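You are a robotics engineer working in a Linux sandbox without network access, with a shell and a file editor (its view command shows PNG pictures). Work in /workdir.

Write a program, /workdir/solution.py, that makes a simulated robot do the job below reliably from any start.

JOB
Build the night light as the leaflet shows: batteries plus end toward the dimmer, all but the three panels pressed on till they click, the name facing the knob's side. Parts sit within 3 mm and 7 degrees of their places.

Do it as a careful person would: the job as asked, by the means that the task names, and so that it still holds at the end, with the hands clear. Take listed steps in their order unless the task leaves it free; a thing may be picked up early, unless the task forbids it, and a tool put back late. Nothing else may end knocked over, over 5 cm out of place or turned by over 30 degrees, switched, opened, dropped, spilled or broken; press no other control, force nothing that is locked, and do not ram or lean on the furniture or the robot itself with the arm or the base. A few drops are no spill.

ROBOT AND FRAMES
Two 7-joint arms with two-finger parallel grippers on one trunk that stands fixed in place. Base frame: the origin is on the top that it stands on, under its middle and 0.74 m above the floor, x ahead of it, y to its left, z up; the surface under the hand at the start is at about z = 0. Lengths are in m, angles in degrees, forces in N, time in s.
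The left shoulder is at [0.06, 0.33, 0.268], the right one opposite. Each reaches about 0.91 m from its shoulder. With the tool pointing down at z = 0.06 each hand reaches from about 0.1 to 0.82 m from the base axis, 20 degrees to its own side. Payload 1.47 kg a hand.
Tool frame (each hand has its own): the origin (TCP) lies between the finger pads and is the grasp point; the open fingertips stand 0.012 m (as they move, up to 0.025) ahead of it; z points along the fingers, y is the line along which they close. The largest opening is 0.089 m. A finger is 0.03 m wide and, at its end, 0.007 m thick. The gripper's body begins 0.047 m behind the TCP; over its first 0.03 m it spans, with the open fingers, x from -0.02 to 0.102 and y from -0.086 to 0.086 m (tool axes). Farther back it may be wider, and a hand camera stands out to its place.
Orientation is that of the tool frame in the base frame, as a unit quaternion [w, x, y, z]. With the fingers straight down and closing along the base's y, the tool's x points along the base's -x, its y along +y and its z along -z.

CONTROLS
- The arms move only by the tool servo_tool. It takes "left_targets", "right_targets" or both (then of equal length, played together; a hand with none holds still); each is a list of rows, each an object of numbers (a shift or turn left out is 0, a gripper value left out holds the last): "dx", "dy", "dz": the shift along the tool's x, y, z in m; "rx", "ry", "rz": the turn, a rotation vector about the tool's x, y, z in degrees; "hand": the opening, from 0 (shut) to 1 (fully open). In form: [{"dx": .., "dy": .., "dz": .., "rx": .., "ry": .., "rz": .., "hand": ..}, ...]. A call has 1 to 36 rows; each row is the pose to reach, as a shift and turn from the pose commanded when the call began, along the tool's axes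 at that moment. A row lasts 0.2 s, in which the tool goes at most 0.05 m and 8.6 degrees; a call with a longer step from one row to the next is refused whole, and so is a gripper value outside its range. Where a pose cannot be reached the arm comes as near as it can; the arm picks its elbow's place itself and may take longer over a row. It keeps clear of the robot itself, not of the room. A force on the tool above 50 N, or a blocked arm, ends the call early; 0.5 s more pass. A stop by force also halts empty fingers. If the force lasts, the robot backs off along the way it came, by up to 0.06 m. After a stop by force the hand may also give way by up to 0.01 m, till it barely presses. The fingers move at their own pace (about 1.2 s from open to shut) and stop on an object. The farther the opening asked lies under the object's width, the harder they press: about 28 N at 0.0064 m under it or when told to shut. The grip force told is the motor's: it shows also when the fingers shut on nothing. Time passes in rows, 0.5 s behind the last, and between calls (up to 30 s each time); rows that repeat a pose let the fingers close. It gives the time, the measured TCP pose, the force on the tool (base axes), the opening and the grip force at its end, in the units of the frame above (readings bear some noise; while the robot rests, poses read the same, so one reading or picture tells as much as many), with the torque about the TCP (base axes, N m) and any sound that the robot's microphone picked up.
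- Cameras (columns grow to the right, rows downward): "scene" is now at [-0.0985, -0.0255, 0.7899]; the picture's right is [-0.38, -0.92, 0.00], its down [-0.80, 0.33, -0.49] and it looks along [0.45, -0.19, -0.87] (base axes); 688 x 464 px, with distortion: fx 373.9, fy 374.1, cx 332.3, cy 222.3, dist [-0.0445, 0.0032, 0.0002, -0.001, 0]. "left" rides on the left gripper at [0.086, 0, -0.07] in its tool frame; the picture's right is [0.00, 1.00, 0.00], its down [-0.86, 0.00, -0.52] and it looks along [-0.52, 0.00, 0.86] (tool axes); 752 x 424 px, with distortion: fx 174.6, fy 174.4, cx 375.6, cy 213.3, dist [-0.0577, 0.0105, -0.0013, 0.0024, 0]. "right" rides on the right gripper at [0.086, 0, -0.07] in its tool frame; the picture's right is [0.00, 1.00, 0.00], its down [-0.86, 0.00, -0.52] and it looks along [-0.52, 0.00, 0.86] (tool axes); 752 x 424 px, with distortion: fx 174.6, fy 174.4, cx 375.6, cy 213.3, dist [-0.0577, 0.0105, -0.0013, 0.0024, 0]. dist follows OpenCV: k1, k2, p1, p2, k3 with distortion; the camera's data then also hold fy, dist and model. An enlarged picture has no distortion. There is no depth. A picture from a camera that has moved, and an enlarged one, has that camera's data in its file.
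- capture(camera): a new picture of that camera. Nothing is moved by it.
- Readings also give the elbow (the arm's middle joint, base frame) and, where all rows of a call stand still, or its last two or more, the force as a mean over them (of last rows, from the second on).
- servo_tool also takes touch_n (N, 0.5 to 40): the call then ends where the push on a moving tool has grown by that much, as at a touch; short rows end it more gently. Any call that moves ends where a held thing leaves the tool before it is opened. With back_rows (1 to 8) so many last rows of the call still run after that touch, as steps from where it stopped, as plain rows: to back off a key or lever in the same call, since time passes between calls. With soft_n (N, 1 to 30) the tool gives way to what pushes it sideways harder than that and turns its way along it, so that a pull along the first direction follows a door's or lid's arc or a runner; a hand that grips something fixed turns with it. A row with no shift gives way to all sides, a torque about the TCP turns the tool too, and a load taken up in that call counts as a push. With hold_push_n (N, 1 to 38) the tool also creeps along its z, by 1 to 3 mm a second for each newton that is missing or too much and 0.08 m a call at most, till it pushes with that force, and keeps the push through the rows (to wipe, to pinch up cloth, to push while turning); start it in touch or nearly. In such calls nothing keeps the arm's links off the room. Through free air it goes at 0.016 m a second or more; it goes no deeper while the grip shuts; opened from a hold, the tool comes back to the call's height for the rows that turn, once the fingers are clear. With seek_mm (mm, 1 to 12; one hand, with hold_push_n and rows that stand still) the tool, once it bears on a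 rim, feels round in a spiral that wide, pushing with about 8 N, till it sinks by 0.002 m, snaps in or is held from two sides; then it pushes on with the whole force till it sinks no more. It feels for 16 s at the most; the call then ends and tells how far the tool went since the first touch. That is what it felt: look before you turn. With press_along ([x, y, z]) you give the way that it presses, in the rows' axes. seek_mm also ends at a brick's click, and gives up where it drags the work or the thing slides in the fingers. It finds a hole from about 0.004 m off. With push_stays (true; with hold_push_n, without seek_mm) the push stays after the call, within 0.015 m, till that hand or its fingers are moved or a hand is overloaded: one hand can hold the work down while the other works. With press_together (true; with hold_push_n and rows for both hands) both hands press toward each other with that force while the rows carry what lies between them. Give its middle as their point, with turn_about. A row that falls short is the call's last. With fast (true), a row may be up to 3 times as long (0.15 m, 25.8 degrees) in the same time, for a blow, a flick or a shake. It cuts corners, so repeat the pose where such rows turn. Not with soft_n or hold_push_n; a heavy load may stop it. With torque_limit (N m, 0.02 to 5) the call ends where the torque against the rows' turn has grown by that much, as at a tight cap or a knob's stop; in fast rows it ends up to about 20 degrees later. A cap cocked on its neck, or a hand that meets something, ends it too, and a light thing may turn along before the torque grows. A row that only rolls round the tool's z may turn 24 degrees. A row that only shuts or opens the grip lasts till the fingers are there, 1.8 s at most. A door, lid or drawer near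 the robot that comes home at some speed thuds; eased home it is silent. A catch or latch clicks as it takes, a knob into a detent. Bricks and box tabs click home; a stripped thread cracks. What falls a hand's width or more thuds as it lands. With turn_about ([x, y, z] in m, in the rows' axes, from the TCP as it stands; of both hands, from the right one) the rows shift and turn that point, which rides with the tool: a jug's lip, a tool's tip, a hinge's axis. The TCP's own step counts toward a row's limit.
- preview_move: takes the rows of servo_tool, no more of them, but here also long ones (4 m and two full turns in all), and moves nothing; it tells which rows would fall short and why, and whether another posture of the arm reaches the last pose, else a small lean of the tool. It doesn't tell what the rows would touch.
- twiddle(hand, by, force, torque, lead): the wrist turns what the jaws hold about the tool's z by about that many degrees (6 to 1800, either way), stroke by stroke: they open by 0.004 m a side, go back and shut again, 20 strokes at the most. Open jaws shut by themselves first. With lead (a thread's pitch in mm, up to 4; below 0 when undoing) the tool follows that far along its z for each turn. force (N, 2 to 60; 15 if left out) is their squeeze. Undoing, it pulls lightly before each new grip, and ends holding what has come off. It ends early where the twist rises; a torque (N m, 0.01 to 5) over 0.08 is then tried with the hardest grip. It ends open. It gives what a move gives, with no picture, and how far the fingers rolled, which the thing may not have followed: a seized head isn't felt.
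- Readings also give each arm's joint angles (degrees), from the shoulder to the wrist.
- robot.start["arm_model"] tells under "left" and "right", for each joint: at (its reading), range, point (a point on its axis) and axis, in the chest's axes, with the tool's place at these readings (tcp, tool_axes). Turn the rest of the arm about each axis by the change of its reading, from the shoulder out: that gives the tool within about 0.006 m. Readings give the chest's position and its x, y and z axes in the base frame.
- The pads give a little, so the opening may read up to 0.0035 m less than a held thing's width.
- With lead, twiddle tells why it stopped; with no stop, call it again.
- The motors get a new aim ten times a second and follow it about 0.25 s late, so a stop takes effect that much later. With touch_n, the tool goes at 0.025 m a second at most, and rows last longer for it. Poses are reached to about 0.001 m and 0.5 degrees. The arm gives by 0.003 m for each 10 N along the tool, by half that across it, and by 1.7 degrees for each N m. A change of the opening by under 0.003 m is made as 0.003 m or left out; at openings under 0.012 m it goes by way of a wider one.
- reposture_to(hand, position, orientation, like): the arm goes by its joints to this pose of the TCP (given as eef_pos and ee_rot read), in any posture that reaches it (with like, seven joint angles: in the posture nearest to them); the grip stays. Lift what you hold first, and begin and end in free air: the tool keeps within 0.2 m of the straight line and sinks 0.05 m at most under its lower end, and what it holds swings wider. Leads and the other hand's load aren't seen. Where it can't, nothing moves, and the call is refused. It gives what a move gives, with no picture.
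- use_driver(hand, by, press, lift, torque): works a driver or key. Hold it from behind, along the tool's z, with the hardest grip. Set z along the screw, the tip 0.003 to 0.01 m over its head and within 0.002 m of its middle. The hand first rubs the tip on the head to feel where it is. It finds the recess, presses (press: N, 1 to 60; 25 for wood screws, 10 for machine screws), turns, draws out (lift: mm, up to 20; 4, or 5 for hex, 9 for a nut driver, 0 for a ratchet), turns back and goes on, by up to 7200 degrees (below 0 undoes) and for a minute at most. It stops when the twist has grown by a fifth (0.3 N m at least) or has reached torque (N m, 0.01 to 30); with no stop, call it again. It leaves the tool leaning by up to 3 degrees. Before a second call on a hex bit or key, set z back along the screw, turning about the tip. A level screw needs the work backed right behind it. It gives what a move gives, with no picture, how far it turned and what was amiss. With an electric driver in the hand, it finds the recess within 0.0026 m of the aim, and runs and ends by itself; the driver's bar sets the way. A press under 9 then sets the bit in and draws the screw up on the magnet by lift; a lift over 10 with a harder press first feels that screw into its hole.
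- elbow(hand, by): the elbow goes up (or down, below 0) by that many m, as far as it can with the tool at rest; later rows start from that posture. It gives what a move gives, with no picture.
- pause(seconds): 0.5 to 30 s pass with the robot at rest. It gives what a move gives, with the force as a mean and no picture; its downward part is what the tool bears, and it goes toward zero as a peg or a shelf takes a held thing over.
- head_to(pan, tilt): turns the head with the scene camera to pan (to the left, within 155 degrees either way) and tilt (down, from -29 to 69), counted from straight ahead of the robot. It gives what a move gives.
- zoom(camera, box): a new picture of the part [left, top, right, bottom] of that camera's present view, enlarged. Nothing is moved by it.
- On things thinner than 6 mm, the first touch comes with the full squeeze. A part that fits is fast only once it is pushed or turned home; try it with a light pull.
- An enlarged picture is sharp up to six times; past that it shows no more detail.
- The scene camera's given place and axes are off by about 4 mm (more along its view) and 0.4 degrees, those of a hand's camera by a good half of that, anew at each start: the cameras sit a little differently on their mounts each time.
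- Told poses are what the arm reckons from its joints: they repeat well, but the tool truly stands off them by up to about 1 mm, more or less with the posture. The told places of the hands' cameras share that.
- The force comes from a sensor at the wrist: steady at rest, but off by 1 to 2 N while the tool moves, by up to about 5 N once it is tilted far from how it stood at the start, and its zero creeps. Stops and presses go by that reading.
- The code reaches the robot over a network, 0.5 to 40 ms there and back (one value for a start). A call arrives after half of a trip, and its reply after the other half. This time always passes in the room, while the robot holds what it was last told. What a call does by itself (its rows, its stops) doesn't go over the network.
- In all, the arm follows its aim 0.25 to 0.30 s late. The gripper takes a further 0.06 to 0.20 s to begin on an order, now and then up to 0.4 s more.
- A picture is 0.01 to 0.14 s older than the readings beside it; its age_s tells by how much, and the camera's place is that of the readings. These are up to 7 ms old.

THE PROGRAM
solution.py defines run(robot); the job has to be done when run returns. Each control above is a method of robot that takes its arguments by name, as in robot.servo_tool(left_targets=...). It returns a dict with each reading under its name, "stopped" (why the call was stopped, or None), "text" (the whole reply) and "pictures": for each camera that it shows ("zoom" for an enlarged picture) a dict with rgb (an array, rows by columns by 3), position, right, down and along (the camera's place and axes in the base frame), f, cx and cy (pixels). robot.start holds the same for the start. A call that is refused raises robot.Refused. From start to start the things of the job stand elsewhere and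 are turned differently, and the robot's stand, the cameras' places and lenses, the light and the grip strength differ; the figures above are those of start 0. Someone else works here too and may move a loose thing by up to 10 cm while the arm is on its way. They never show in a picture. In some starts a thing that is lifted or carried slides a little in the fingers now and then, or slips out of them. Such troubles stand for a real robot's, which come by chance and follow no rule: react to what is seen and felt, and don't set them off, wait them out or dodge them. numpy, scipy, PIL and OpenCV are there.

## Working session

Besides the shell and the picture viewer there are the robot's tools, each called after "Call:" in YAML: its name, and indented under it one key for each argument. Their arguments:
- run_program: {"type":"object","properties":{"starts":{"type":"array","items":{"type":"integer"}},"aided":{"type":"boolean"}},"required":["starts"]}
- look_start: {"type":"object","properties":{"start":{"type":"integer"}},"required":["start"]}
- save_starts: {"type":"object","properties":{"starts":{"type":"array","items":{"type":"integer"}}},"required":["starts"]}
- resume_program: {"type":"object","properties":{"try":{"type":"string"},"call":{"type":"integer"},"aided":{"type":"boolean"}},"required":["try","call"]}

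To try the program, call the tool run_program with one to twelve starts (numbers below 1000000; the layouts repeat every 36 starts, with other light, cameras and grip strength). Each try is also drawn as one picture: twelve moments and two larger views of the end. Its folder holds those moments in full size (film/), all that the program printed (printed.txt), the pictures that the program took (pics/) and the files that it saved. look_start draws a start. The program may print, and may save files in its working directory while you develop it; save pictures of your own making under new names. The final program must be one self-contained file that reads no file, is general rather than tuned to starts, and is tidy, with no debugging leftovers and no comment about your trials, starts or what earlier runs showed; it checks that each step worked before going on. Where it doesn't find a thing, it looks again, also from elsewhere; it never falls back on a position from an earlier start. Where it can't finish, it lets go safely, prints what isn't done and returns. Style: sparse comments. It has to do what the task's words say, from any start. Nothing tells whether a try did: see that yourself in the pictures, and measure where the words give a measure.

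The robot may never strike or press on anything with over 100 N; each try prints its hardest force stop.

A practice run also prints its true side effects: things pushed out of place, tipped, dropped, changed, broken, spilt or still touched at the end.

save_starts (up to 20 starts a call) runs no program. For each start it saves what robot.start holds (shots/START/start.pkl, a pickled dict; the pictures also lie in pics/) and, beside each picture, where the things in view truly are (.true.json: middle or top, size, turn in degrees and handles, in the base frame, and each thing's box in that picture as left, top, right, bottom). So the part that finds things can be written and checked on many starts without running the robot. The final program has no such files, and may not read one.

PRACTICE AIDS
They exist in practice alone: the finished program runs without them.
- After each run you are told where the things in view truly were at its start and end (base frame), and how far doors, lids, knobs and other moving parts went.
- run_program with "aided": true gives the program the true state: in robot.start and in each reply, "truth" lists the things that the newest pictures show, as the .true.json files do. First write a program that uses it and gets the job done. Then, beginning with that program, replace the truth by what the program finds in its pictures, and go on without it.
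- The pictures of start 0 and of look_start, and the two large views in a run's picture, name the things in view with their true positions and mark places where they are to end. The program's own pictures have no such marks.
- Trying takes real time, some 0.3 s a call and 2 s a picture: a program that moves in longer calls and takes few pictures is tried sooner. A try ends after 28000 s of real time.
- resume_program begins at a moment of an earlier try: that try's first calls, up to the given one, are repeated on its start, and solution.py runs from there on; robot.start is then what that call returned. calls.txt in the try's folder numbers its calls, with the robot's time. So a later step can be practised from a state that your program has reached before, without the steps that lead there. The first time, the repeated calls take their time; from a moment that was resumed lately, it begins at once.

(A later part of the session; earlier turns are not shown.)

```bash
cd /workdir; cat src/k_job.py
```

```text
# ---------------------------------------------------------------- the job

GIVE = 0.5 * MM
# Where a hand may look from: x, y toward its own side, and the way that its camera faces.
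VANTAGES = ((0.3, 0.56, 180), (0.3, 0.08, 180), (0.3, 0.4, 0), (0.28, 0.05, 0), (0.36, 0.3, 180))


def nudges(crosswise):
    """In mm along and across the base: where a part is tried in turn, spread out along the base or else across it."""
    spots = itertools.product(1.2 * np.arange(-4, 5), 0.8 * np.arange(-6, 7))
    return sorted(spots, key=lambda xy: 2.5 * abs(xy[0]) + abs(xy[1]) if crosswise else abs(xy[0]) + 1.2 * xy[1] ** 2)


class Job:
    def __init__(self, robot):
        self.body = Body(robot)
        self.room, self.eyes = self.body.room, Eyes(self.body)
        self.finder, self.planner = Finder(self.eyes), Planner(self.room)
        self.hand = self.column = self.grasp = self.origin = None
        self.clicks = self.tries = self.misses = self.slides = 0

    # ---- getting about

    def park(self, hand, *also):
        balls = np.vstack([self.room.standing(other(hand)), *also])
        self.body.travel(hand, self.room.rest_for(hand, balls)[0])

    def go(self, column):
        """Takes a hand to the top of its column, with the other arm out of the way."""
        hand, partner = column.hand, other(column.hand)
        if not self.room.load[hand]:
            self.body.grip(hand, min(column.opening, self.room.opening[hand]))
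        rest, gap = self.room.rest_for(partner, np.vstack([column.balls, self.room.standing(hand)]))
        if gap < LEAST_ROOM or self.room.way(partner, rest) is None:
            rest = self.room.rest_for(partner, column.balls)[0]
            self.park(hand, self.room.swept(partner, rest, self.room.opening[partner], self.room.load[partner]))
        self.body.travel(partner, rest)
        self.body.travel(hand, column.posture)
        self.column = column

    def guarded(self, hand, target):
        if self.body.slide(hand, target, touch=7):
            raise Trouble(f"the {hand} hand met something")

    def step_aside(self, hand, name, reaches=(0.085, 0.06), low=0.0):
        """Moves sideways for a better view of a thing, where the hand can also go lower; returns the step and that depth."""
        tool, points = self.body.tool[hand], apply(self.room.poses[name], balls_round(name)[:, :3])
        options = [(self.eyes.sight(hand, tool, points) / 2 - 0.2, np.zeros(3), 0.0)]
        for depth, reach, yaw in itertools.product({low, low / 2, 0.0}, reaches, range(0, 360, 45)):
            step = reach * turn("z", yaw) @ unit(tool[:3, 1] * (1, 1, 0))
            stops = [frame(step) @ tool, frame(step - depth * UP) @ tool]
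            sight, gap = min(self.eyes.sight(hand, stop, points) for stop in stops), self.room.straight(hand, *stops)
            cost = 0.2 * np.sin(np.radians(yaw)) ** 2 + 3 * abs(reach - reaches[0]) + 3 * (low - depth)
            options.append(gap > LEAST_ROOM and (min(sight, 0.7) + 2 * min(gap, ENOUGH_ROOM) - cost, step, depth))
        _, step, depth = best_of(options)
        if step.any():
            self.guarded(hand, frame(step) @ tool)
        return step, depth

    def rise(self, hand):
        """Straight up to the travel height, and clear of what stands near."""
        balls = self.room.standing(hand)[len(self.room.arms[hand].ball_link):]
        height = CELL_HEIGHT if self.room.carries_cell(hand) else self.room.travel_height(self.body.tool[hand][:3, 3])
        height -= np.min(balls[:, 2] - balls[:, 3])
        if height > 0.008:
            self.body.nudge(hand, height * UP)

    def bear_down(self, hand, aim, force, depth, till_click=False):
        """Lowers the tool in steps, by depth at most, till it pushes with force, and eases off again.
        Returns how far over aim it got, or None if it met nothing."""
        start, zero, clicks = self.body.tool[hand][2, 3], self.body.force[hand], self.body.clicks
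        # The arm gives askew, so a straight push has to be aimed a little toward its shoulder.
        inward = unit((self.room.arms[hand].shoulder - self.body.tool[hand][:3, 3]) * (1, 1, 0))
        foot = self.room.load[hand][1][:, 3] if self.room.load[hand] else (0, 0, 0, 1)
        strain, felt = np.zeros(3), np.zeros(3)
        for _ in range(50):
            if felt[2] < 2:
                step, strain = -2.2 * MM * UP, np.zeros(3)
            else:
                step = min(force + 1.5 - felt[2], 7) * GIVE * (0.4 * inward - UP)
            if np.linalg.norm(felt) < 1.3:
                step[:2] += 0.7 * (aim - self.body.tool[hand])[:2] @ foot
            elif np.linalg.norm(felt[:2]) > 1.2:
                step[:2] += GIVE / 2 * felt[:2]
            self.body.nudge(hand, step)
            strain, felt = strain + step, self.body.force[hand] - zero
            log('     down', np.round((self.body.tool[hand] - aim)[:3, 3] @ levelled(aim, 0)[:3, :3] * 1e3, 1), np.round(felt @ levelled(aim, 0)[:3, :3], 1), self.body.clicks, level=1.5)
            if felt[2] >= force or start - self.body.tool[hand][2, 3] > depth or till_click and self.body.clicks > clicks:
                break
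        height = self.body.tool[hand][2, 3] - aim[2, 3]
        log('   rests at', round(height * 1e3, 1), round(felt[2], 1))
        if felt[2] > 2:
            self.body.nudge(hand, -strain * min(1, felt[2] * GIVE / -strain[2]), step=0.006)
        return height if felt[2] > 2 else None

    # ---- finding

    def survey(self):
        views = [self.eyes.view(camera, picture) for camera, picture in self.eyes.lens.items()]
        self.room.poses["table"] = find_table(views)
        self.room.poses["leaflet"] = candidates(views, "leaflet", (0.25, 0.85, -0.6, 0.6), yaws=range(-150, -25, 2))[0][1]
        self.finder.missing.update(THINGS)

    def search(self, needed):
        """Looks for what is missing with the scene camera, then with the hands' cameras."""
        free = [hand for hand in HANDS if not self.room.load[hand]]
        for hand in HANDS:
            self.park(hand)
        for hand in free:
            self.body.grip(hand, FULL_OPENING)
            if hand not in self.eyes.calibrated:
                self.eyes.calibrate(hand)
        if self.room.is_covered():
            self.finder.missing.discard("base")
        self.finder.take_stock(self.eyes.overview())
        for (x, y, yaw), hand in itertools.product(VANTAGES, reversed(free)):
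            if not self.finder.missing & {"base", *ORDER}:
                break
            tool = pointing_down((x, y * np.sign(self.room.arms[hand].shoulder[1]), 0.27), yaw)
            column = self.room.column(hand, tool, 0, FULL_OPENING)
            if column:
                self.go(column)
                ground = apply(tool, list(itertools.product((-0.25, 0.12), (-0.25, 0.25), [0.27])))
                self.finder.take_stock([self.eyes.zoom_on(hand, ground)])
        for name in self.finder.missing & {*ORDER}:
            self.finder.lose(name)
        if self.finder.missing & needed:
            raise Trouble(f"the {min(self.finder.missing & needed)} is not found")

    def look_round(self, middle, reach, height):
        """Views of a place from up to three sides."""
        views = []
        for side in (0, 120, 240):
            hands = sorted(HANDS, key=lambda hand: hand != (self.column and self.column.hand))
            tools = [pointing_down(middle + turn("z", yaw) @ (-back, 0, height), yaw)
                     for back in (0.05, 0.14) for yaw in (side, side + 35, side - 35)]
            columns = (self.room.column(hand, tool, 0, FULL_OPENING) for hand in hands for tool in tools)
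            column = next(filter(None, columns), None)
            if column:
                self.go(column)
                self.body.grip(column.hand, FULL_OPENING)
                views.append(self.eyes.zoom_on(column.hand, middle + np.vstack([np.eye(3), -np.eye(3)]) * (reach, reach, 0.06)))
        return views

    def examine(self, name):
        """Finds out how an upset part lies. A panel may turn out to be in its slot."""
        middle = middle_of(name, self.room.poses[name])
        height = max(self.room.travel_height(middle) + 0.025, 0.21 if name in PLAIN else 0.17)
        views = self.look_round(middle * (1, 1, 0) + 0.02 * UP, 0.1 + BULK[name][0][1].max(), height)
        if not views:
            self.finder.miss(name)
        self.finder.make_out(views, name)
        if name in PANELS and name not in self.finder.upset:
            seats = [self.room.seat(name) @ flat(0, 0, 0, yaw) for yaw in (0, 180)[:1 + (name != "name")]]
            if any(np.all(np.less(gap_between(seat, self.room.poses[name]), (3 * MM, 6.5))) for seat in seats):
                self.room.built.append(name)
                self.room.done.append(name)

    # ---- handling

    def holds(self):
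        return max(self.grasp.width - 4 * MM, 1.5 * MM) < self.room.opening[self.hand] < self.grasp.width + 2.5 * MM

    def held(self):
        """The grasp as it is now."""
        return self.grasp._replace(pose=inv(self.room.load[self.hand][1]))

    def shove(self, name):
        """Drags a part that can't be taken into the open, under the shut fingertips."""
        pose = self.room.poses[name]
        way = not holder_of(name, pose) and not self.room.is_seated(name, pose) and self.planner.to_shove(name)
        if not way:
            raise Trouble(f"no hand can take the {name}")
        column, aim, step = way
        log('plan', name, 'shove', 0, step, round(lean_of(aim)))
        self.go(column)
        self.body.grip(column.hand, 0)
        self.finder.upset.add(name)
        self.guarded(column.hand, raised(aim, 0.016))
        self.bear_down(column.hand, aim, 2, 0.024)
        self.body.nudge(column.hand, -4 * GIVE * UP)
        self.body.nudge(column.hand, step, step=0.005, touch=12)
        self.room.poses[name] = frame(step) @ pose
        self.rise(column.hand)

    def approach(self, plan):
        """Brings a hand over what it is to take, with its jaws ready."""
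        hand = plan.column.hand
        self.go(plan.column)
        if hand not in self.eyes.calibrated:
            self.body.grip(hand, FULL_OPENING)
            self.eyes.calibrate(hand)
        self.body.grip(hand, plan.grasp.entry)

    def make_room(self, plan, step):
        """Slides the base away from the robot, on which the cover would catch."""
        hand, grasp = plan.column.hand, plan.grasp
        log('plan base', hand, round(plan.merit * 1e3, 1), grasp.pose[:3, 3] * 1e3, step * 1e3, 0)
        self.slides += 1
        self.approach(plan)
        self.finder.measure_anchor(self.finder.spot(hand, "base"), 2, 1)
        for height in (0.06, 0.008, 0.0):
            self.guarded(hand, raised(self.room.poses["base"] @ grasp.pose, height))
        self.body.grip(hand, 0)
        self.body.nudge(hand, step, step=0.005, touch=12)
        self.room.note("base", levelled(self.body.tool[hand] @ inv(grasp.pose), 0))
        self.body.grip(hand, grasp.entry)
        self.rise(hand)
        self.finder.spot(hand, "base")

    def pick(self, name):
        plan = self.misses < 3 and self.planner.to_fetch(name)
        if not plan and any(self.room.barred.values()):
            self.room.unbar()
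            plan = self.misses < 3 and self.planner.to_fetch(name)
        if not plan:
            self.misses = 0
            return self.shove(name)
        hand, grasp, poses = plan.column.hand, plan.grasp, self.room.poses
        log('plan', name, hand, round(plan.merit * 1e3, 1), grasp.pose[:3, 3] * 1e3, round(lean_of(grasp.pose)))
        self.hand, self.grasp, self.misses = hand, grasp, self.misses + 1
        self.approach(plan)
        if name in GAUGED or not stands(name, poses[name]):
            self.step_aside(hand, name)
        views = [self.finder.spot(hand, name)]
        pose = self.room.poses[name]
        self.guarded(hand, raised(pose @ grasp.pose, self.room.climb(name, pose)))
        tips = np.min(apply(pose @ grasp.pose, finger_balls(grasp.entry)[:, :3])[:, 2]) - 0.004
        self.guarded(hand, raised(pose @ grasp.pose, corners_of(name, pose)[:, 2].max() + 0.018 - tips))
        views.append(self.eyes.zoom_on(hand, corners_of(name, pose, 0.008)))
        self.finder.measure_lying(views, name)
        report('near', self, name)
        pose = self.room.poses[name]
        for back in (0.012 + 0.035 * abs((pose @ grasp.pose)[2, 1]), 0.003):
            self.guarded(hand, pose @ grasp.pose @ frame((0, 0, -back)))
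        # The corner of a slanted finger may just reach the table.
        if self.body.slide(hand, pose @ grasp.pose, touch=7):
            self.body.nudge(hand, 1.5 * MM * UP)
        self.body.grip(hand, 0)
        log('   grip', self.room.opening[hand])
        if not self.holds():
            self.body.grip(hand, grasp.entry)
            raise Trouble(f"the fingers missed the {name}")
        slack = untwist(inv(self.body.tool[hand]) @ pose @ grasp.pose) * (1, 0, 1, 0, 1, 0)
        self.room.load[hand] = name, twist(slack) @ inv(grasp.pose)
        self.origin, self.tries, self.misses = self.room.poses.pop(name), 0, 0
        self.body.nudge(hand, 0.016 * UP, step=0.008)
        self.rise(hand)

    def let_go(self, pose):
        hand = self.hand
        self.room.poses[self.room.load[hand][0]], self.room.load[hand] = pose, None
        self.body.grip(hand, self.grasp.release)
        self.body.shift(hand, frame((0, 0, -0.012)), step=0.006)

    def to_put(self, place):
        return self.planner.to_put(self.room.load[self.hand][0], self.hand, self.held(), place)

    def set_down(self, places):
        """Sets the part on the first of places that it can be brought to."""
        name, hand = self.room.load[self.hand][0], self.hand
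        place = next(filter(self.to_put, places), None)
        if place is None:
            self.room.unbar()
            raise Trouble(f"the {name} can be set down nowhere")
        put = self.to_put(place)
        log('set down', name, stage_of(name, place), place[:3, 3].round(3))
        target = place @ put.twin @ self.held().pose
        self.go(put.column)
        self.guarded(hand, raised(target, 0.016))
        self.bear_down(hand, target, 3, 0.024)
        self.let_go(settled(name, place @ put.twin))
        self.rise(hand)

    def look_close(self, name):
        hand, anchor, seat = self.hand, self.room.anchor, self.room.seat(name)
        points = np.vstack([corners_of(anchor, self.room.poses[anchor], 0.004),
                            corners_of(name, self.body.tool[hand] @ self.room.load[hand][1], 0.004)])
        reach = 0.1 if name in ("cover", "strip") else 0.055
        view = self.eyes.zoom_on(hand, apply(seat, np.clip(apply(inv(seat), points), (-reach, -1, -1), (reach, 1, 1))))
        self.finder.measure_load(hand, view)
        self.finder.measure_anchor(view, 1.5, 0.3)
        report('close', self, anchor)

    def gauge(self, name, target):
        """Feels how low the part hangs in the fingers by setting it on the cover beside its seat."""
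        hand, seat = self.hand, self.room.seat(name)
        spots = [(-30, 0, -1), (0, 24, -1), (19, 0, -1)] if name == "knob" else [(0, 8, 12), (0, -8, 12)]
        aims = [frame(seat[:3, :3] @ spot * MM) @ target for spot in spots]
        aim = max(aims, key=lambda aim: min(self.room.gap_at(hand, aim), 0.008))
        self.guarded(hand, raised(aim, 0.018))
        lower = self.bear_down(hand, aim, 2.5, 0.024)
        if lower is None:
            raise Trouble(f"the {name} has not met the cover")
        tool = self.body.tool[hand]
        self.room.load[hand] = name, inv(tool) @ raised(tool @ self.room.load[hand][1], -lower)
        self.body.nudge(hand, 0.014 * UP)

    def insert(self, name, target, over):
        """Lowers the part from so far over its seat, trying round about where it meets a rim. True if it went in."""
        hand, part, seat, self.clicks = self.hand, HANDLING[name], self.room.seat(name), self.body.clicks
        # A hand that slants across the base sees badly how far off things are in that direction.
        crosswise = abs(target[:3, 2] @ seat[:3, 1]) > 0.45
        for nudge in nudges(crosswise)[:35 if name in PANELS and (crosswise or self.tries > 1) else 11]:
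            aim = frame(seat[:3, :2] @ nudge * MM) @ target
            self.guarded(hand, raised(aim, over))
            height = self.bear_down(hand, aim, 6, over + (0.009 if name in PANELS else 0.004))
            if height is None:
                break
            if height < part.rests * MM or self.body.clicks > self.clicks:
                return True
            over = max(height, part.meets * MM) + 0.005
            self.body.nudge(hand, (over + 0.003 - height) * UP)
        return False

    def place(self, name):
        """One try at bringing the held part into its seat."""
        hand, part = self.hand, HANDLING[name]
        self.finder.upright.clear()
        if self.grasp.final:
            self.finder.measure_load(hand)
        put = self.to_put(self.room.seat(name))
        if not put or self.tries >= 2 and name not in PANELS:
            return self.set_down(self.planner.stopovers(name, self.origin, self.to_put))

        def target(height=0.0):
            return raised(self.room.seat(name) @ put.twin @ self.held().pose, height)

        self.go(put.column)
        step, near = np.zeros(3), (part.meets + 24) * MM
        if name == "cover":
            step, depth = self.step_aside(hand, "base", (0.105, 0.085, 0.13), TRAVEL_HEIGHT - 0.064)
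            near = self.room.climb(name, self.room.seat(name)) - depth
        self.finder.measure_anchor(self.finder.spot(hand, self.room.anchor), 2, 1)
        self.tries += 1
        self.guarded(hand, frame(step) @ target(near))
        self.look_close(name)
        if not self.holds():
            raise Trouble(f"the {name} has left the fingers")
        if name in GAUGED:
            self.gauge(name, target())
        elif step.any():
            self.guarded(hand, frame(step) @ target(near))
        over = near if name == "cover" else (part.meets + 11) * MM
        if not self.insert(name, target(), over):
            raise Trouble(f"the {name} has not gone in")
        self.let_go(self.room.seat(name) @ put.twin)
        if name != "name" or put.twin[1, 1] > 0:
            self.room.built.append(name)
        self.tries = 0
        self.rise(hand)

    def press(self, name):
        """Presses the part home with the shut fingertips."""
        plan, rests = self.planner.to_press(name), HANDLING[name].rests * MM
        if not plan:
            raise Trouble(f"no hand reaches the {name} to press it")
        hand = plan.column.hand
        self.go(plan.column)
        self.finder.confirm(hand, [name])
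        self.body.grip(hand, 0)
        aim = self.room.seat(name) @ plan.grasp.pose
        for height in (0.012, 0.003):
            self.guarded(hand, raised(aim, rests + height))
        height = self.bear_down(hand, aim, 46, rests + 0.0065, till_click=True)
        self.body.nudge(hand, 0.01 * UP)
        self.rise(hand)
        self.tries += 1
        if self.body.clicks == self.clicks:
            if self.tries < 2:
                raise Trouble(f"the {name} has not clicked")
            if height is None or height > 2 * MM:
                self.finder.take_back(name)
                raise Trouble(f"the {name} sits askew")
            print(f"The {name} is pressed fully down, but no click was heard.")

    def straighten(self, name):
        """Stands a panel upright in its slot by narrowing the jaws round it, without gripping it."""
        plan = self.planner.to_straighten(name)
        if not plan:
            raise Trouble(f"no hand reaches the {name} to straighten it")
        hand = self.hand = plan.column.hand
        log('plan straighten', name, hand, round(plan.merit * 1e3, 1), round(lean_of(plan.grasp.pose)))
        self.approach(plan)
        self.finder.measure_anchor(self.finder.spot(hand, self.room.anchor), 2, 1)
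        for height in (0.045, 0.004, 0.0):
            self.guarded(hand, raised(self.room.seat(name) @ plan.grasp.pose, height))
        for opening in (0.007, plan.grasp.entry):
            self.body.grip(hand, opening)
        self.rise(hand)

    def check_panels(self, name):
        self.step_aside(self.hand, name)
        self.finder.confirm(self.hand, [part for part in self.room.built if part in PANELS])

    def advance(self, name):
        """Takes the next step with this part."""
        needed = {self.room.anchor, name}
        if self.finder.missing & needed:
            self.search(needed)
        elif any(self.room.load.values()):
            self.place(name)
        elif name in self.finder.upset:
            self.examine(name)
        elif self.slides < 3 and (way := self.planner.to_make_room()):
            self.make_room(*way)
        elif name not in self.room.built:
            self.pick(name)
        elif name in self.room.done:
            self.straighten(name)
            self.check_panels(name)
        else:
            if name in PANELS:
                self.check_panels(name)
            elif self.body.clicks == self.clicks:
                self.press(name)
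            self.room.done.append(name)

    def recover(self):
        """Takes the hands up. A load that is gone is first looked for under the place where it left the fingers."""
        self.body.call("pause", seconds=1.5)
        if any(self.room.load.values()) and not self.holds():
            (name, load), self.room.load[self.hand] = self.room.load[self.hand], None
            self.room.poses[name] = levelled(frame(middle_of(name, self.body.tool[self.hand] @ load)), 0)
            self.finder.upset.add(name)
        for hand in HANDS:
            with contextlib.suppress(Trouble):
                self.rise(hand)

    def give_up(self):
        """Sets down what is held: on a free place, else where it came from, else where the hand is."""
        for _ in range(3):
            if not any(self.room.load.values()):
                return
            name, load = self.room.load[self.hand]
            try:
                places = [self.planner.free_places(name, stage) for stage in (0, stage_of(name, self.origin))]
                self.set_down(itertools.chain(*places, [self.origin]))
            except Trouble:
                self.recover()
        if any(self.room.load.values()):
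            self.body.nudge(self.hand, -self.body.tool[self.hand][2, 3] * UP, step=0.005, touch=4)
            self.let_go(self.body.tool[self.hand] @ load)
            self.rise(self.hand)

    def rethink(self, name):
        """Has the last posture avoided and, with empty hands, the work looked for afresh."""
        if not any(self.room.load.values()):
            self.finder.missing.update({name} & set(self.room.poses) - set(self.room.built), [self.room.anchor])
        if self.column:
            self.room.barred[self.column.hand].append(self.column.posture)

    def fit_in(self, name):
        troubles, self.misses = [], 0
        self.room.unbar()
        for _ in range(60):
            empty = not any(self.room.load.values())
            try:
                self.advance(name)
                if name in self.room.done:
                    return True
                if empty and any(self.room.load.values()):
                    troubles = []
            except MISHAPS as trouble:
                troubles.append(str(trouble))
                print(f"Trouble: {trouble}.")
                self.recover()
                if troubles.count(str(trouble)) >= 5:
                    break
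                if troubles.count(str(trouble)) >= 2:
                    self.rethink(name)
        self.give_up()
        return False

    def is_finished(self, name):
        return name in self.room.done and (name not in PANELS or name in self.finder.upright)

    def build(self):
        self.survey()
        for name in ORDER + 3 * PANELS:
            fitted = self.is_finished(name) or self.fit_in(name)
            if not fitted and name not in PANELS and not self.fit_in(name):
                return


def run(robot):
    job = Job(robot)
    for step in (job.build, job.give_up, *(functools.partial(job.park, hand) for hand in HANDS * 2)):
        try:
            step()
        except MISHAPS as trouble:
            print(f"Trouble: {trouble}.")
    undone = [name for name in ORDER if not job.is_finished(name)]
    print(f"Not done: {', '.join(undone)}." if undone else "The night light is built.")
```

```bash
cd /workdir; cat src/d_parts.py; cat dev/vw.py; cat dev/env.py; ls dev exp runs/065_start534
```

```text
# ---------------------------------------------------------------- the things of the job
# Each has its origin under its middle. On the base x points to the dimmer and -y to the knob's side.

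CELL_PLACES, CELL_ROW, SLOT_ROW, DIMMER = (-60.1, 1.95), -11, 13, (68, -11)
SLOTS = {"moon": (-64, 27.4), "name": (0, 51.4), "star": (64, 19.4)}
CELLS, PANELS = ("first battery", "second battery"), ("star", "moon", "name")
GAUGED, ROUND = ("knob", *PANELS), (*CELLS, "knob")
ORDER = (*CELLS, "strip", "cover", "knob", *PANELS)
THINGS = ("base", "stand", "board", "cover", "strip", *PANELS, *CELLS, "knob")
LYING = frame((0, 0, 7 * MM), turn("y", 90))
UPRIGHT = frame(rotation=turn("x", 90))
TABLE_SIZE = np.array([0.85, 1.4])
SHEET = frame((0, -95 * MM, 2 * MM), turn("x", 62))


def base_solids():
    solids = [block("black", 0, 0, 196, 58, 2.1, 6.45, pitch=3), block("black", 0, 0, 186, 48, 6, 12.65, edges=False)]
    for x in (-60, 60):
        solids += [post("skip", x, SLOT_ROW, 2.3, 12, 22.5, 12, edges=False)]
    for x in CELL_PLACES:
        for kind, dx in (("steel", -27.72), ("brass", 27.72)):
            solids += [block(kind, x + dx, CELL_ROW, 1.6, 9.6, 26.1, 26.4, pitch=1.5),
                       block("skip", x + dx, CELL_ROW, 1.7, 9.7, 12, 26.1, edges=False)]
        for dx, length, width in ((-9.53, 3, 0.9), (9.53, 3.3, 0.9), (9.53, 0.9, 3.3)):
            solids += [block("print", x + dx, CELL_ROW, length, width, 12.65, 12.7, pitch=1)]
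        solids += [block("black", x + dx, CELL_ROW + dy, 6, 3, 12, 25, edges=False)
                   for dx in (-17.5, 17.5) for dy in (-8.9, 8.9)]
    return solids + [post("black", *DIMMER, 7.9, 12, 24.25, edges=False), post("steel", *DIMMER, 8.08, 24.25, 24.55),
                     post("skip", *DIMMER, 4.6, 24.55, 43.5, 12, edges=False),
                     post("skip", *DIMMER, 3.1, 43.5, 52, 12, edges=False)]


def cell_solids():
    return [post("cell", 0, 0, 7, -24.4, 10.25, 32, place=LYING), post("white", 0, 0, 7, 10.25, 24.4, 32, place=LYING),
            post("skip", 0, 0, 2.5, 24.4, 25.7, 8, place=LYING, edges=False)]


def strip_solids():
    return [block("white", 0, 0, 156, 14, 0, 13.2)] + [
        block("led", 14 * i, 0, 4.35, 4.35, 13.2, 13.6, pitch=1.5) for i in range(-5, 6)] + [
        post("hole", x, 0, 2.5, -0.02, 0, 16) for x in (-60, 60)]


def cover_solids():
    return [block("wood", 0, 0, 196, 58, 0, 36, pitch=3), post("hole", *DIMMER, 5.6, 36, 36.02)] + [
        block("hole", x, SLOT_ROW, length, 5, 36, 36.02, pitch=1.5) for x, length in SLOTS.values()]


def knob_solids():
    return [post("black", 0, 0, 10.7, 0, 8, 36, pitch=1.5), post("steel", 0, 0, 10.5, 8, 17, 36)]


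def panel_solids(kind, slot, outlines):
    tab = rectangle(0.7 - slot / 2, slot / 2 - 0.7, 0, 12)
    return [Solid(kind, outline, -2, 2, UPRIGHT) for outline in [tab, *outlines]]


def star_outlines():
    inner, outer = circle(0, 56, 11.85, 5, 54), circle(0, 56, 24.7, 5, 90)
    return [[(-12.8, 12), (12.8, 12), (6.6, 39), (-6.6, 39)], rectangle(-6.6, 6.6, 39, 50), inner] + [
        [inner[i], outer[i], inner[(i + 1) % 5]] for i in range(5)]


SOLIDS = {
    "base": base_solids(), **dict.fromkeys(CELLS, cell_solids()), "strip": strip_solids(),
    "cover": cover_solids(), "knob": knob_solids(),
    "star": panel_solids("pink", SLOTS["star"][1], star_outlines()),
    "name": panel_solids("sky", SLOTS["name"][1], [[(-35.7, 12), (35.7, 12), *circle(0, 74.2, 35.7, 19, 0, 180)]]),
    "moon": panel_solids("yellow", SLOTS["moon"][1], [[(-17, 12), (17, 12), (8.5, 38), (-8.5, 38)], circle(0, 59.1, 22.85, 32)]),
    "stand": [block("wood", 0, 0, 260, 50, 0, 16.5, pitch=4)],
    "board": [block("wood", 0, 0, 90, 100, 0, 6, pitch=4)],
    "leaflet": [block("skip", 0, 148.5, 420, 297, -2, 0, place=SHEET, edges=False)], "table": [],
}


# The bare shapes by which the two long parts are seen when they are not the right way up.
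PLAIN = {"cover": SOLIDS["cover"][:1], "strip": [block("metal", 0, 0, 156, 14, 0, 13.2)]}


def finger_solids(opening):
    """The pad, core and outer step of both fingers in the tool frame; the links behind them are skipped."""
    half, tip = opening / 2 / MM, tip_lead(opening) / MM
    pieces = (("black", -14.5, 13.26, 0, 2.3, -35.6, -0.9), ("black", -13.5, 15.7, 2.2, 7.02, -37, -1.9),
              ("black", -8, 7.63, 6, 13.98, -37, -10.9), ("skip", -19, 19, 4, 45, -70, -35),
              ("skip", -19, 19, -4, 5, -70, -34))
    return [Solid(kind, rectangle(x0, x1, *sorted((side * (half + y0), side * (half + y1)))), tip + z0, tip + z1,
                  pitch=1.5, edges=kind != "skip") for side in (-1, 1) for kind, x0, x1, y0, y1, z0, z1 in pieces]


def hand_solids(opening):
    """Generous shapes of what a hand's camera sees of the hand."""
    half, tip = opening / 2 / MM, tip_lead(opening) / MM
    pieces = ((-16, 16.5, -0.3, 8, tip - 39, tip), (-9, 9, 0, 15, tip - 39, tip - 9.5),
              (-20, 20, 2, 23, tip - 50, tip - 29), (-20, 20, -half / 2 + 2, 52, -70, tip - 47))
    return [block("skip", 0, 0, 46, 130, -80, -43, edges=False)] + [
        Solid("skip", rectangle(x0, x1, *sorted((side * (half + y0), side * (half + y1)))), z0, z1, edges=False)
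        for side in (-1, 1) for x0, x1, y0, y1, z0, z1 in pieces]


def box(length, width, z0, z1, x=0, y=0, place=np.eye(4)):
    """A box given in mm, as the pose of its middle and its half sizes."""
    return place @ frame(np.array([x, y, (z0 + z1) / 2]) * MM), np.array([length, width, z1 - z0]) / 2 * MM


SHAFT = box(9, 9, 0, 52, *DIMMER)
# The table's boxes are the two walls of its corner and the room kept for what stands in its far corners.
BULK = {
    "base": [box(196, 58, 0, 13), box(16, 16, 0, 25, *DIMMER), SHAFT, *(box(5, 5, 0, 22.5, x, SLOT_ROW) for x in (-60, 60)),
             *(box(14, 21, 0, 25.5, x + dx, CELL_ROW) for x in CELL_PLACES for dx in (-21.5, 21.5))],
    **dict.fromkeys(CELLS, [box(51, 14, 0, 14)]),
    "strip": [box(156, 14, 0, 13.2)], "cover": [box(196, 58, 0, 36)], "knob": [box(21, 21, 0, 17)],
    "star": [box(48, 4, 0, 81)], "name": [box(72, 4, 0, 110)], "moon": [box(46, 4, 0, 82)],
    "stand": [box(260, 50, 0, 17)], "board": [box(90, 100, 0, 6)],
    "leaflet": [box(420, 297, -40, 0, y=148.5, place=SHEET), box(420, 60, 0, 265, y=70)],
    "table": [box(1000, 4000, -740, 2500, x=925), box(4000, 1000, -740, 2500, y=1270),
              box(230, 260, 0, 130, 310, 570), box(230, 260, 0, 170, 310, -570)],
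}


def seat(x, y, z):
    return frame(np.array([x, y, z]) * MM)


SEATS = {
    "base": seat(0, 0, 0),
    **{name: seat(x, CELL_ROW, 17) for name, x in zip(CELLS, CELL_PLACES)},
    "strip": seat(0, SLOT_ROW, 17.2), "cover": seat(0, 0, 8), "knob": seat(*DIMMER, 45),
    **{name: seat(SLOTS[name][0], SLOT_ROW, 32) for name in PANELS},
}


def tipped(degrees, height):
    return frame((0, 0, height * MM), turn("x", degrees))


def resting(name, *turns):
    """Poses in which a part that is turned like that lies on the table, with its middle over the origin."""
    middle, half = BULK[name][0]
    return [frame(np.abs(spin[2]) @ half * UP, spin) @ inv(middle) for spin in itertools.starmap(turn, turns)]


# How each thing stands when it is laid out or has landed well, and roughly how else the small ones may fall.
STANDING = {**dict.fromkeys(SOLIDS, [tipped(0, 0)]), **dict.fromkeys(CELLS, [tipped(0, 6), tipped(0, 0)]),
            **dict.fromkeys(PANELS, [tipped(0, 5)]), "knob": [tipped(0, 0), tipped(0, 16.5), tipped(0, 44)]}
PROPPED = [frame((0, 0, height * MM), turn("y", slope)) for height in (7, 21) for slope in (16, -16)]
FALLEN = {**dict.fromkeys(CELLS, [tipped(0, 12), tipped(0, 22), *PROPPED]),
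          "knob": [tipped(90, 11), tipped(90, 55), tipped(180, 17)]}
# How a part can be set on the table, in stages that lead to its seat: a long part is turned over by way of its end.
RESTS = {
    **{name: [resting(name, ("x", 0))] for name in CELLS},
    **{name: [resting(name, ("x", 90), ("x", -90))] for name in PANELS},
    **{name: [resting(name, ("x", 0)), resting(name, ("y", 90), ("y", -90)), resting(name, ("x", 90), ("x", -90), ("x", 180))]
       for name in PLAIN},
    "knob": [resting("knob", ("x", degrees)) for degrees in (0, 90, 180)],
}


def middle_of(name, pose):
    return (pose @ BULK[name][0][0])[:3, 3]


def corners_of(name, pose, margin=0.0):
    signs = np.array(list(itertools.product((-1, 1), repeat=3)))
    return np.vstack([apply(pose @ place, signs * (half + margin)) for place, half in BULK[name]])


def lowest(solids, pose):
    return min(apply(pose, solid.corners)[:, 2].min() for solid in solids)


def stands(name, pose):
    return pose[2, 2] > 0.9999 and any(abs(pose[2, 3] - rest[2, 3]) < 0.5 * MM for rest in STANDING[name])


def holder_of(name, pose):
    """The board or stand that the part is in, if any."""
    if not stands(name, pose) or pose[2, 3] < MM:
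        return None
    return "board" if name in CELLS else "stand" if name in PANELS else None
from env import *
def load(run,n):
    d=pickle.load(open(glob.glob(f'/workdir/runs/{run}/v{n}.pkl')[0],'rb')); rgb=cv2.imdecode(d['jpg'],1)
    v=View(np.float32(rgb),d['pose'],d['focal'],d['centre']); v.rough=d['camera']=='scene'; v.clear=np.float32(np.unpackbits(d['clear'])[:rgb.shape[0]*rgb.shape[1]].reshape(rgb.shape[:2])); return v,d
class FB: pass
def finder_of(d):
    R=Room({}); R.poses=dict(d['poses']); R.load=dict(d['load']); R.built=list(d['built']); R.done=list(d.get('done',[])); R.opening=d['opening']
    e=FB(); e.room=R; e.body=FB(); e.body.tool=d['tool']; return Finder(e)
def log(*a,level=1): print(*a)
def report(*a): pass
import env; env.log=log; env.report=report
def draw(v,d,wires=True):
    im=np.ascontiguousarray(np.uint8(v.rgb*(.6+.4*v.clear[...,None]))[:,:,::-1])
    if wires:
        G=dict(d['poses']); G.update({l[0]:d['tool'][h]@l[1] for h,l in d['load'].items() if l})
        for n,P in G.items():
            o=outline_in(v,SOLIDS[n],P,[(SOLIDS[m],Q) for m,Q in G.items() if m!=n]) if n not in ('leaflet','table') else None
            if o:
                for p in v.pixels(apply(P,o['point'])): cv2.circle(im,tuple(np.int32(p*8)),10,(0,255,0),-1,cv2.LINE_AA,3)
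    return im
if __name__=='__main__':
    run,cols,sc=sys.argv[1],int(sys.argv[2]),float(sys.argv[3]); ims=[]
    for n in sys.argv[4:]:
        im=draw(*load(run,n.rstrip('r')),not n.endswith('r')); cv2.putText(im,n,(5,22),0,.8,(0,0,255),2); ims.append(im)
    mont(ims,'/workdir/pics/m.png',cols,sc)
import sys,glob,pickle,time,json; sys.path.insert(0,'/workdir/dev')
for _f in sorted(glob.glob('/workdir/src/*.py')): exec(compile(open(_f).read(),_f,'exec'))
from lay import truth
from mont import mont
np.set_printoptions(precision=2,suppress=True,linewidth=170)
NAMES={'night light base':'base','wooden cover':'cover','white light strip':'strip','dimmer knob':'knob','pink star panel':'star','yellow moon panel':'moon','blue name panel':'name','panel stand':'stand','battery board':'board','leaflet':'leaflet'}
def true_poses(T):
    P={}; cells=list(CELLS)
    for t in T:
        n=cells.pop(0) if t['name']=='battery' else NAMES.get(t['name'])
        if n: P[n]=flat(*t['centre'][:2],0.006 if n in CELLS else 0.005 if n in PANELS else 0,t['yaw'])
    return P
def start_of(s): return pickle.load(open(f'/workdir/shots/{s}/start.pkl','rb'))
def room_of(s):
    st=start_of(s); R=Room({h:Arm(st['arm_model'][h],np.array(st['chest position'])) for h in HANDS}); R.poses=true_poses(truth(s)); R.poses['table']=pickle.load(open('/workdir/dev/tables.pkl','rb'))[s]
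    for h in HANDS: R.posture[h]=np.radians(st[h+'_joint angles']); R.opening[h]=.089
    return R
dev:
brief.py
brief.sh
build.py
cal.py
cal2.py
cal3.py
cal4.py
cal5.py
cam.pkl
cam27.pkl
cases.py
cells.py
cells047.pkl
check049.py
check063.py
drops.py
e15.py
e16.py
e17.py
e18.py
e19.py
e20.py
e21.py
env.py
fallen.pkl
fallen024.pkl
fallen027.pkl
fd.pkl
feas.py
feas2.py
final.py
last.sh
lay.py
lib0.py
loads.pkl
m_base.py
m_rest.py
meas.py
mock.py
mock2.py
mont.py
ortho.py
ov.py
plotlay.py
show.py
sub.py
t1.py
t10.py
t11.py
t12.py
t13.py
t14.py
t15.py
t16.py
t2.py
t3.py
t4.py
t5.py
t6.py
t7.py
t8.py
t9.py
t_300.py
t_300b.py
t_300c.py
t_300d.py
t_300e.py
t_alias.py
t_anchor.py
t_c40.py
t_cell.py
t_cellplan.py
t_cover.py
t_coverstat.py
t_face.py
t_foot.py
t_gl2.py
t_glimpse.py
t_high.py
t_ik.py
t_k.py
t_k2.py
t_k3.py
t_k4.py
t_k5.py
t_k6.py
t_lean.py
t_lean2.py
t_lean3.py
t_load.py
t_load2.py
t_load3.py
t_low.py
t_m23.py
t_map.py
t_n.py
t_nopick.py
t_paths.py
t_room.py
t_s.py
t_side.py
t_side2.py
t_side3.py
t_slips.py
t_straight.py
t_swing.py
t_tumble.py
t_way.py
t_white.py
tables.pkl
vw.py

exp:
c1.py
c2.py
common.py
dbg.py
drop.py
e1.py
e2.py
e3.py
e4.py
e5.py
e6.py
lean1.py
lean2.py
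mode_all.py
mode_cells.py
mode_collect.py
mode_collect2.py
mode_find.py
mode_height.py
mode_lean.py
mode_over.py
mode_panels.py
mode_roll.py
mode_seat.py
mode_swing.py
prev.py
probe.py
quiet.py

runs/065_start534:
calls.txt
film
film.png
log.txt
pics
printed.txt
solution.py
v0.pkl
v1.pkl
v10.pkl
v11.pkl
v12.pkl
v13.pkl
v14.pkl
v15.pkl
v16.pkl
v17.pkl
v19.pkl
v2.pkl
v20.pkl
v21.pkl
v22.pkl
v23.pkl
v24.pkl
v25.pkl
v26.pkl
v27.pkl
v4.pkl
v5.pkl
v6.pkl
v7.pkl
v8.pkl
v9.pkl
```

```bash
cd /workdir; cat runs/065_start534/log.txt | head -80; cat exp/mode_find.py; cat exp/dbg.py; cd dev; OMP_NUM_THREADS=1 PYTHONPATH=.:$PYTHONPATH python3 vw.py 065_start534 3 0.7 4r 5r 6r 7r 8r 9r
```

```text
[17/9]    recognise base 8 ['1.71/z0/t0']
[17/9]   stock base [406.6  16.4   0. ] 85.3 err [ 4.  -7.3] -0.7 tilt 0
[17/9]    recognise stand 4 []
[17/9]    recognise board 4 ['1.55/z0/t0']
[17/9]   stock board [156.9   5.7   0. ] -57.9
[17/9]    recognise cover 28 ['1.86/z0/t0', '1.37/z0/t0']
[17/9]   stock cover [ 146.4 -164.2    0. ] 144.2 err [-2.9 -6.9  0. ] 0.2 tilt 0
[17/9]    recognise strip 14 ['1.75/z0/t0', '1.65/z0/t0', '1.63/z0/t0', '1.54/z0/t0', '1.50/z0/t0']
[17/9]   stock strip [476.9 214.    0. ] -140.2 err [-8.   2.7 -0.2] -0.2 tilt 0
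[17/9]   stock star [ 465.7 -198.4    0. ] 0.0 err [40.7 -9.4 -5. ] 79.0 tilt 0
[17/9]   stock moon [ 482.8 -274.5    0. ] 0.0 err [ 42.8 -11.5  -5. ] 79.0 tilt 0
[17/9]    recognise first battery 16 ['1.49/z6/t0', '1.34/z6/t0']
[17/9]   stock first battery [179.5  19.2   6. ] -58.2 err [0.9 9.4 0. ] -0.2 tilt 9
[17/9]    recognise second battery 16 ['1.34/z6/t0']
[17/9]   stock second battery [136.7  -7.4   6. ] -58.5 err [1.5 9.4 0. ] -0.5 tilt 9
[17/9]    recognise knob 9 ['1.45/z0/t0']
[17/9]   stock knob [160.5 108.7   0. ] 0.0 err [ 8.5  4.7 -0.5] 89.0 tilt 0
[25/10]    recognise stand 4 []
[31/11]    recognise stand 0 []
[37/12]    recognise stand 4 []
[43/13]    recognise stand 4 ['1.27/z0/t0', '1.26/z0/t0', '1.25/z0/t0']
[43/13]   stock stand [ 178.1 -227.8    0. ] -35.6
[50/14]   stock name [ 496.7 -352.1    0. ] 0.0 err [38.7  3.9 -5. ] 79.0 tilt 0
[65/17]    recognise star 16 []
[77/24]   stock star [ 465.7 -198.4    0. ] 0.0 err [40.7 -9.4 -5. ] 79.0 tilt 0
[91/27]    recognise star 16 []


def run(robot):
    job = Job(robot); job.survey()
    for _ in range(2):
        try:
            job.search({'base'}); _print('missing', job.finder.missing, 'upset', job.finder.upset)
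            for name in PANELS:
                if name in job.finder.upset - job.finder.missing: job.examine(name)
        except Trouble as t: _print(t)
        if not job.finder.missing | job.finder.upset: break


import pickle, time
np.set_printoptions(precision=2, suppress=True, linewidth=170)
LEVEL = 2
LOG = open('log.txt', 'w'); _print = print
def print(*a):
    _print(*a); log('PRINT', *a)
NAMES={'night light base':'base','wooden cover':'cover','white light strip':'strip','dimmer knob':'knob','pink star panel':'star','yellow moon panel':'moon','blue name panel':'name','panel stand':'stand','battery board':'board','leaflet':'leaflet'}
DBG = dict(calls=0, truth={}, pics=0, t=0)
def log(*a, level=1):
    if level <= LEVEL: _print(f"[{DBG['calls']}/{DBG['pics']}]", *a, flush=True, file=LOG)
_call = Body.call
def call(self, control, **kw):
    DBG['calls'] += 1
    try: r = _call(self, control, **kw)
    except Trouble as t:
        log('REFUSED', control, kw.get('hand'), np.round(kw.get('like', 0)), {h: np.degrees(q).round() for h, q in self.room.posture.items()}, t); raise
    if r.get('heard'): log('HEARD', r['heard'])
    if r.get('stopped'): log('STOPPED', control, r['stopped'][:75], {h: self.tool[h][:3, 3].round(3) for h in HANDS if self.room.load[h]}, level=1)
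    if control in ('zoom', 'capture'):
        DBG['pics'] += 1
        if 'truth' in r: DBG['truth'] = r['truth']
    return r
Body.call = call
_view = Eyes.view
def view(self, camera, picture, fingers=False):
    v = _view(self, camera, picture, fingers)
    pickle.dump(dict(jpg=cv2.imencode('.png', np.uint8(v.rgb))[1], pose=v.pose, focal=v.focal, centre=v.centre, clear=np.packbits(v.clear > .5), camera=camera, tool=dict(self.body.tool), poses=dict(self.room.poses), load=dict(self.room.load), built=list(self.room.built), done=list(self.room.done), opening=dict(self.room.opening), posture=dict(self.room.posture), truth=DBG['truth']), open(f"v{DBG['pics']}.pkl", 'wb'))
    return v
Eyes.view = view
_advance = Job.advance
def advance(self, name):
    try: _advance(self, name)
    except Trouble: raise
    except Exception:
        import traceback; log('PRINT EXC', traceback.format_exc()[-700:]); raise
Job.advance = advance
HALF = {'base': 0, 'cover': 18, 'strip': 6.8, 'knob': 8.5, 'star': 41, 'moon': 41, 'name': 55, **dict.fromkeys(CELLS, 7), 'stand': 8.5, 'board': 4.5}
def report(tag, who, name, hand=None):
    room, body = who.room, who.body
    pose = body.tool[hand] @ room.load[hand][1] if hand else room.poses[name]
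    T = [t for t in DBG['truth'] if NAMES.get(t['name'], CELLS[0] if t['name'] == 'battery' else None) == (CELLS[0] if name in CELLS else name)]
    line = f'  {tag} {name} {np.round(pose[:3, 3] * 1e3, 1)} {yaw_of(pose):.1f}'
    if T and tag not in ('aimed', 'released'):
        mid = apply(pose, [0, 0, HALF[name] * MM]); t = min(T, key=lambda t: np.linalg.norm(t['centre'] - mid))
        line += f" err {np.round((mid - t['centre']) @ levelled(pose, 0)[:3, :3] * 1e3, 1)[:2 if name == 'base' else 3]} {wrap(yaw_of(pose) - t['yaw']):.1f} tilt {t.get('tilt')}"
    log(line, level=1 if T or tag == 'stock' else 2)
_reposture = Body.reposture
def reposture(self, hand, q, halvings=2):
    q0 = self.room.posture[hand]
    try: _reposture(self, hand, q, halvings)
    except Trouble as t:
        if 'another' in str(t) and halvings == 2: log('   OTHER', hand, np.degrees(q0).round(), np.degrees(q).round(), np.degrees(self.room.posture[hand]).round(), self.tool[hand][:3, 3])
        raise
Body.reposture = reposture
```

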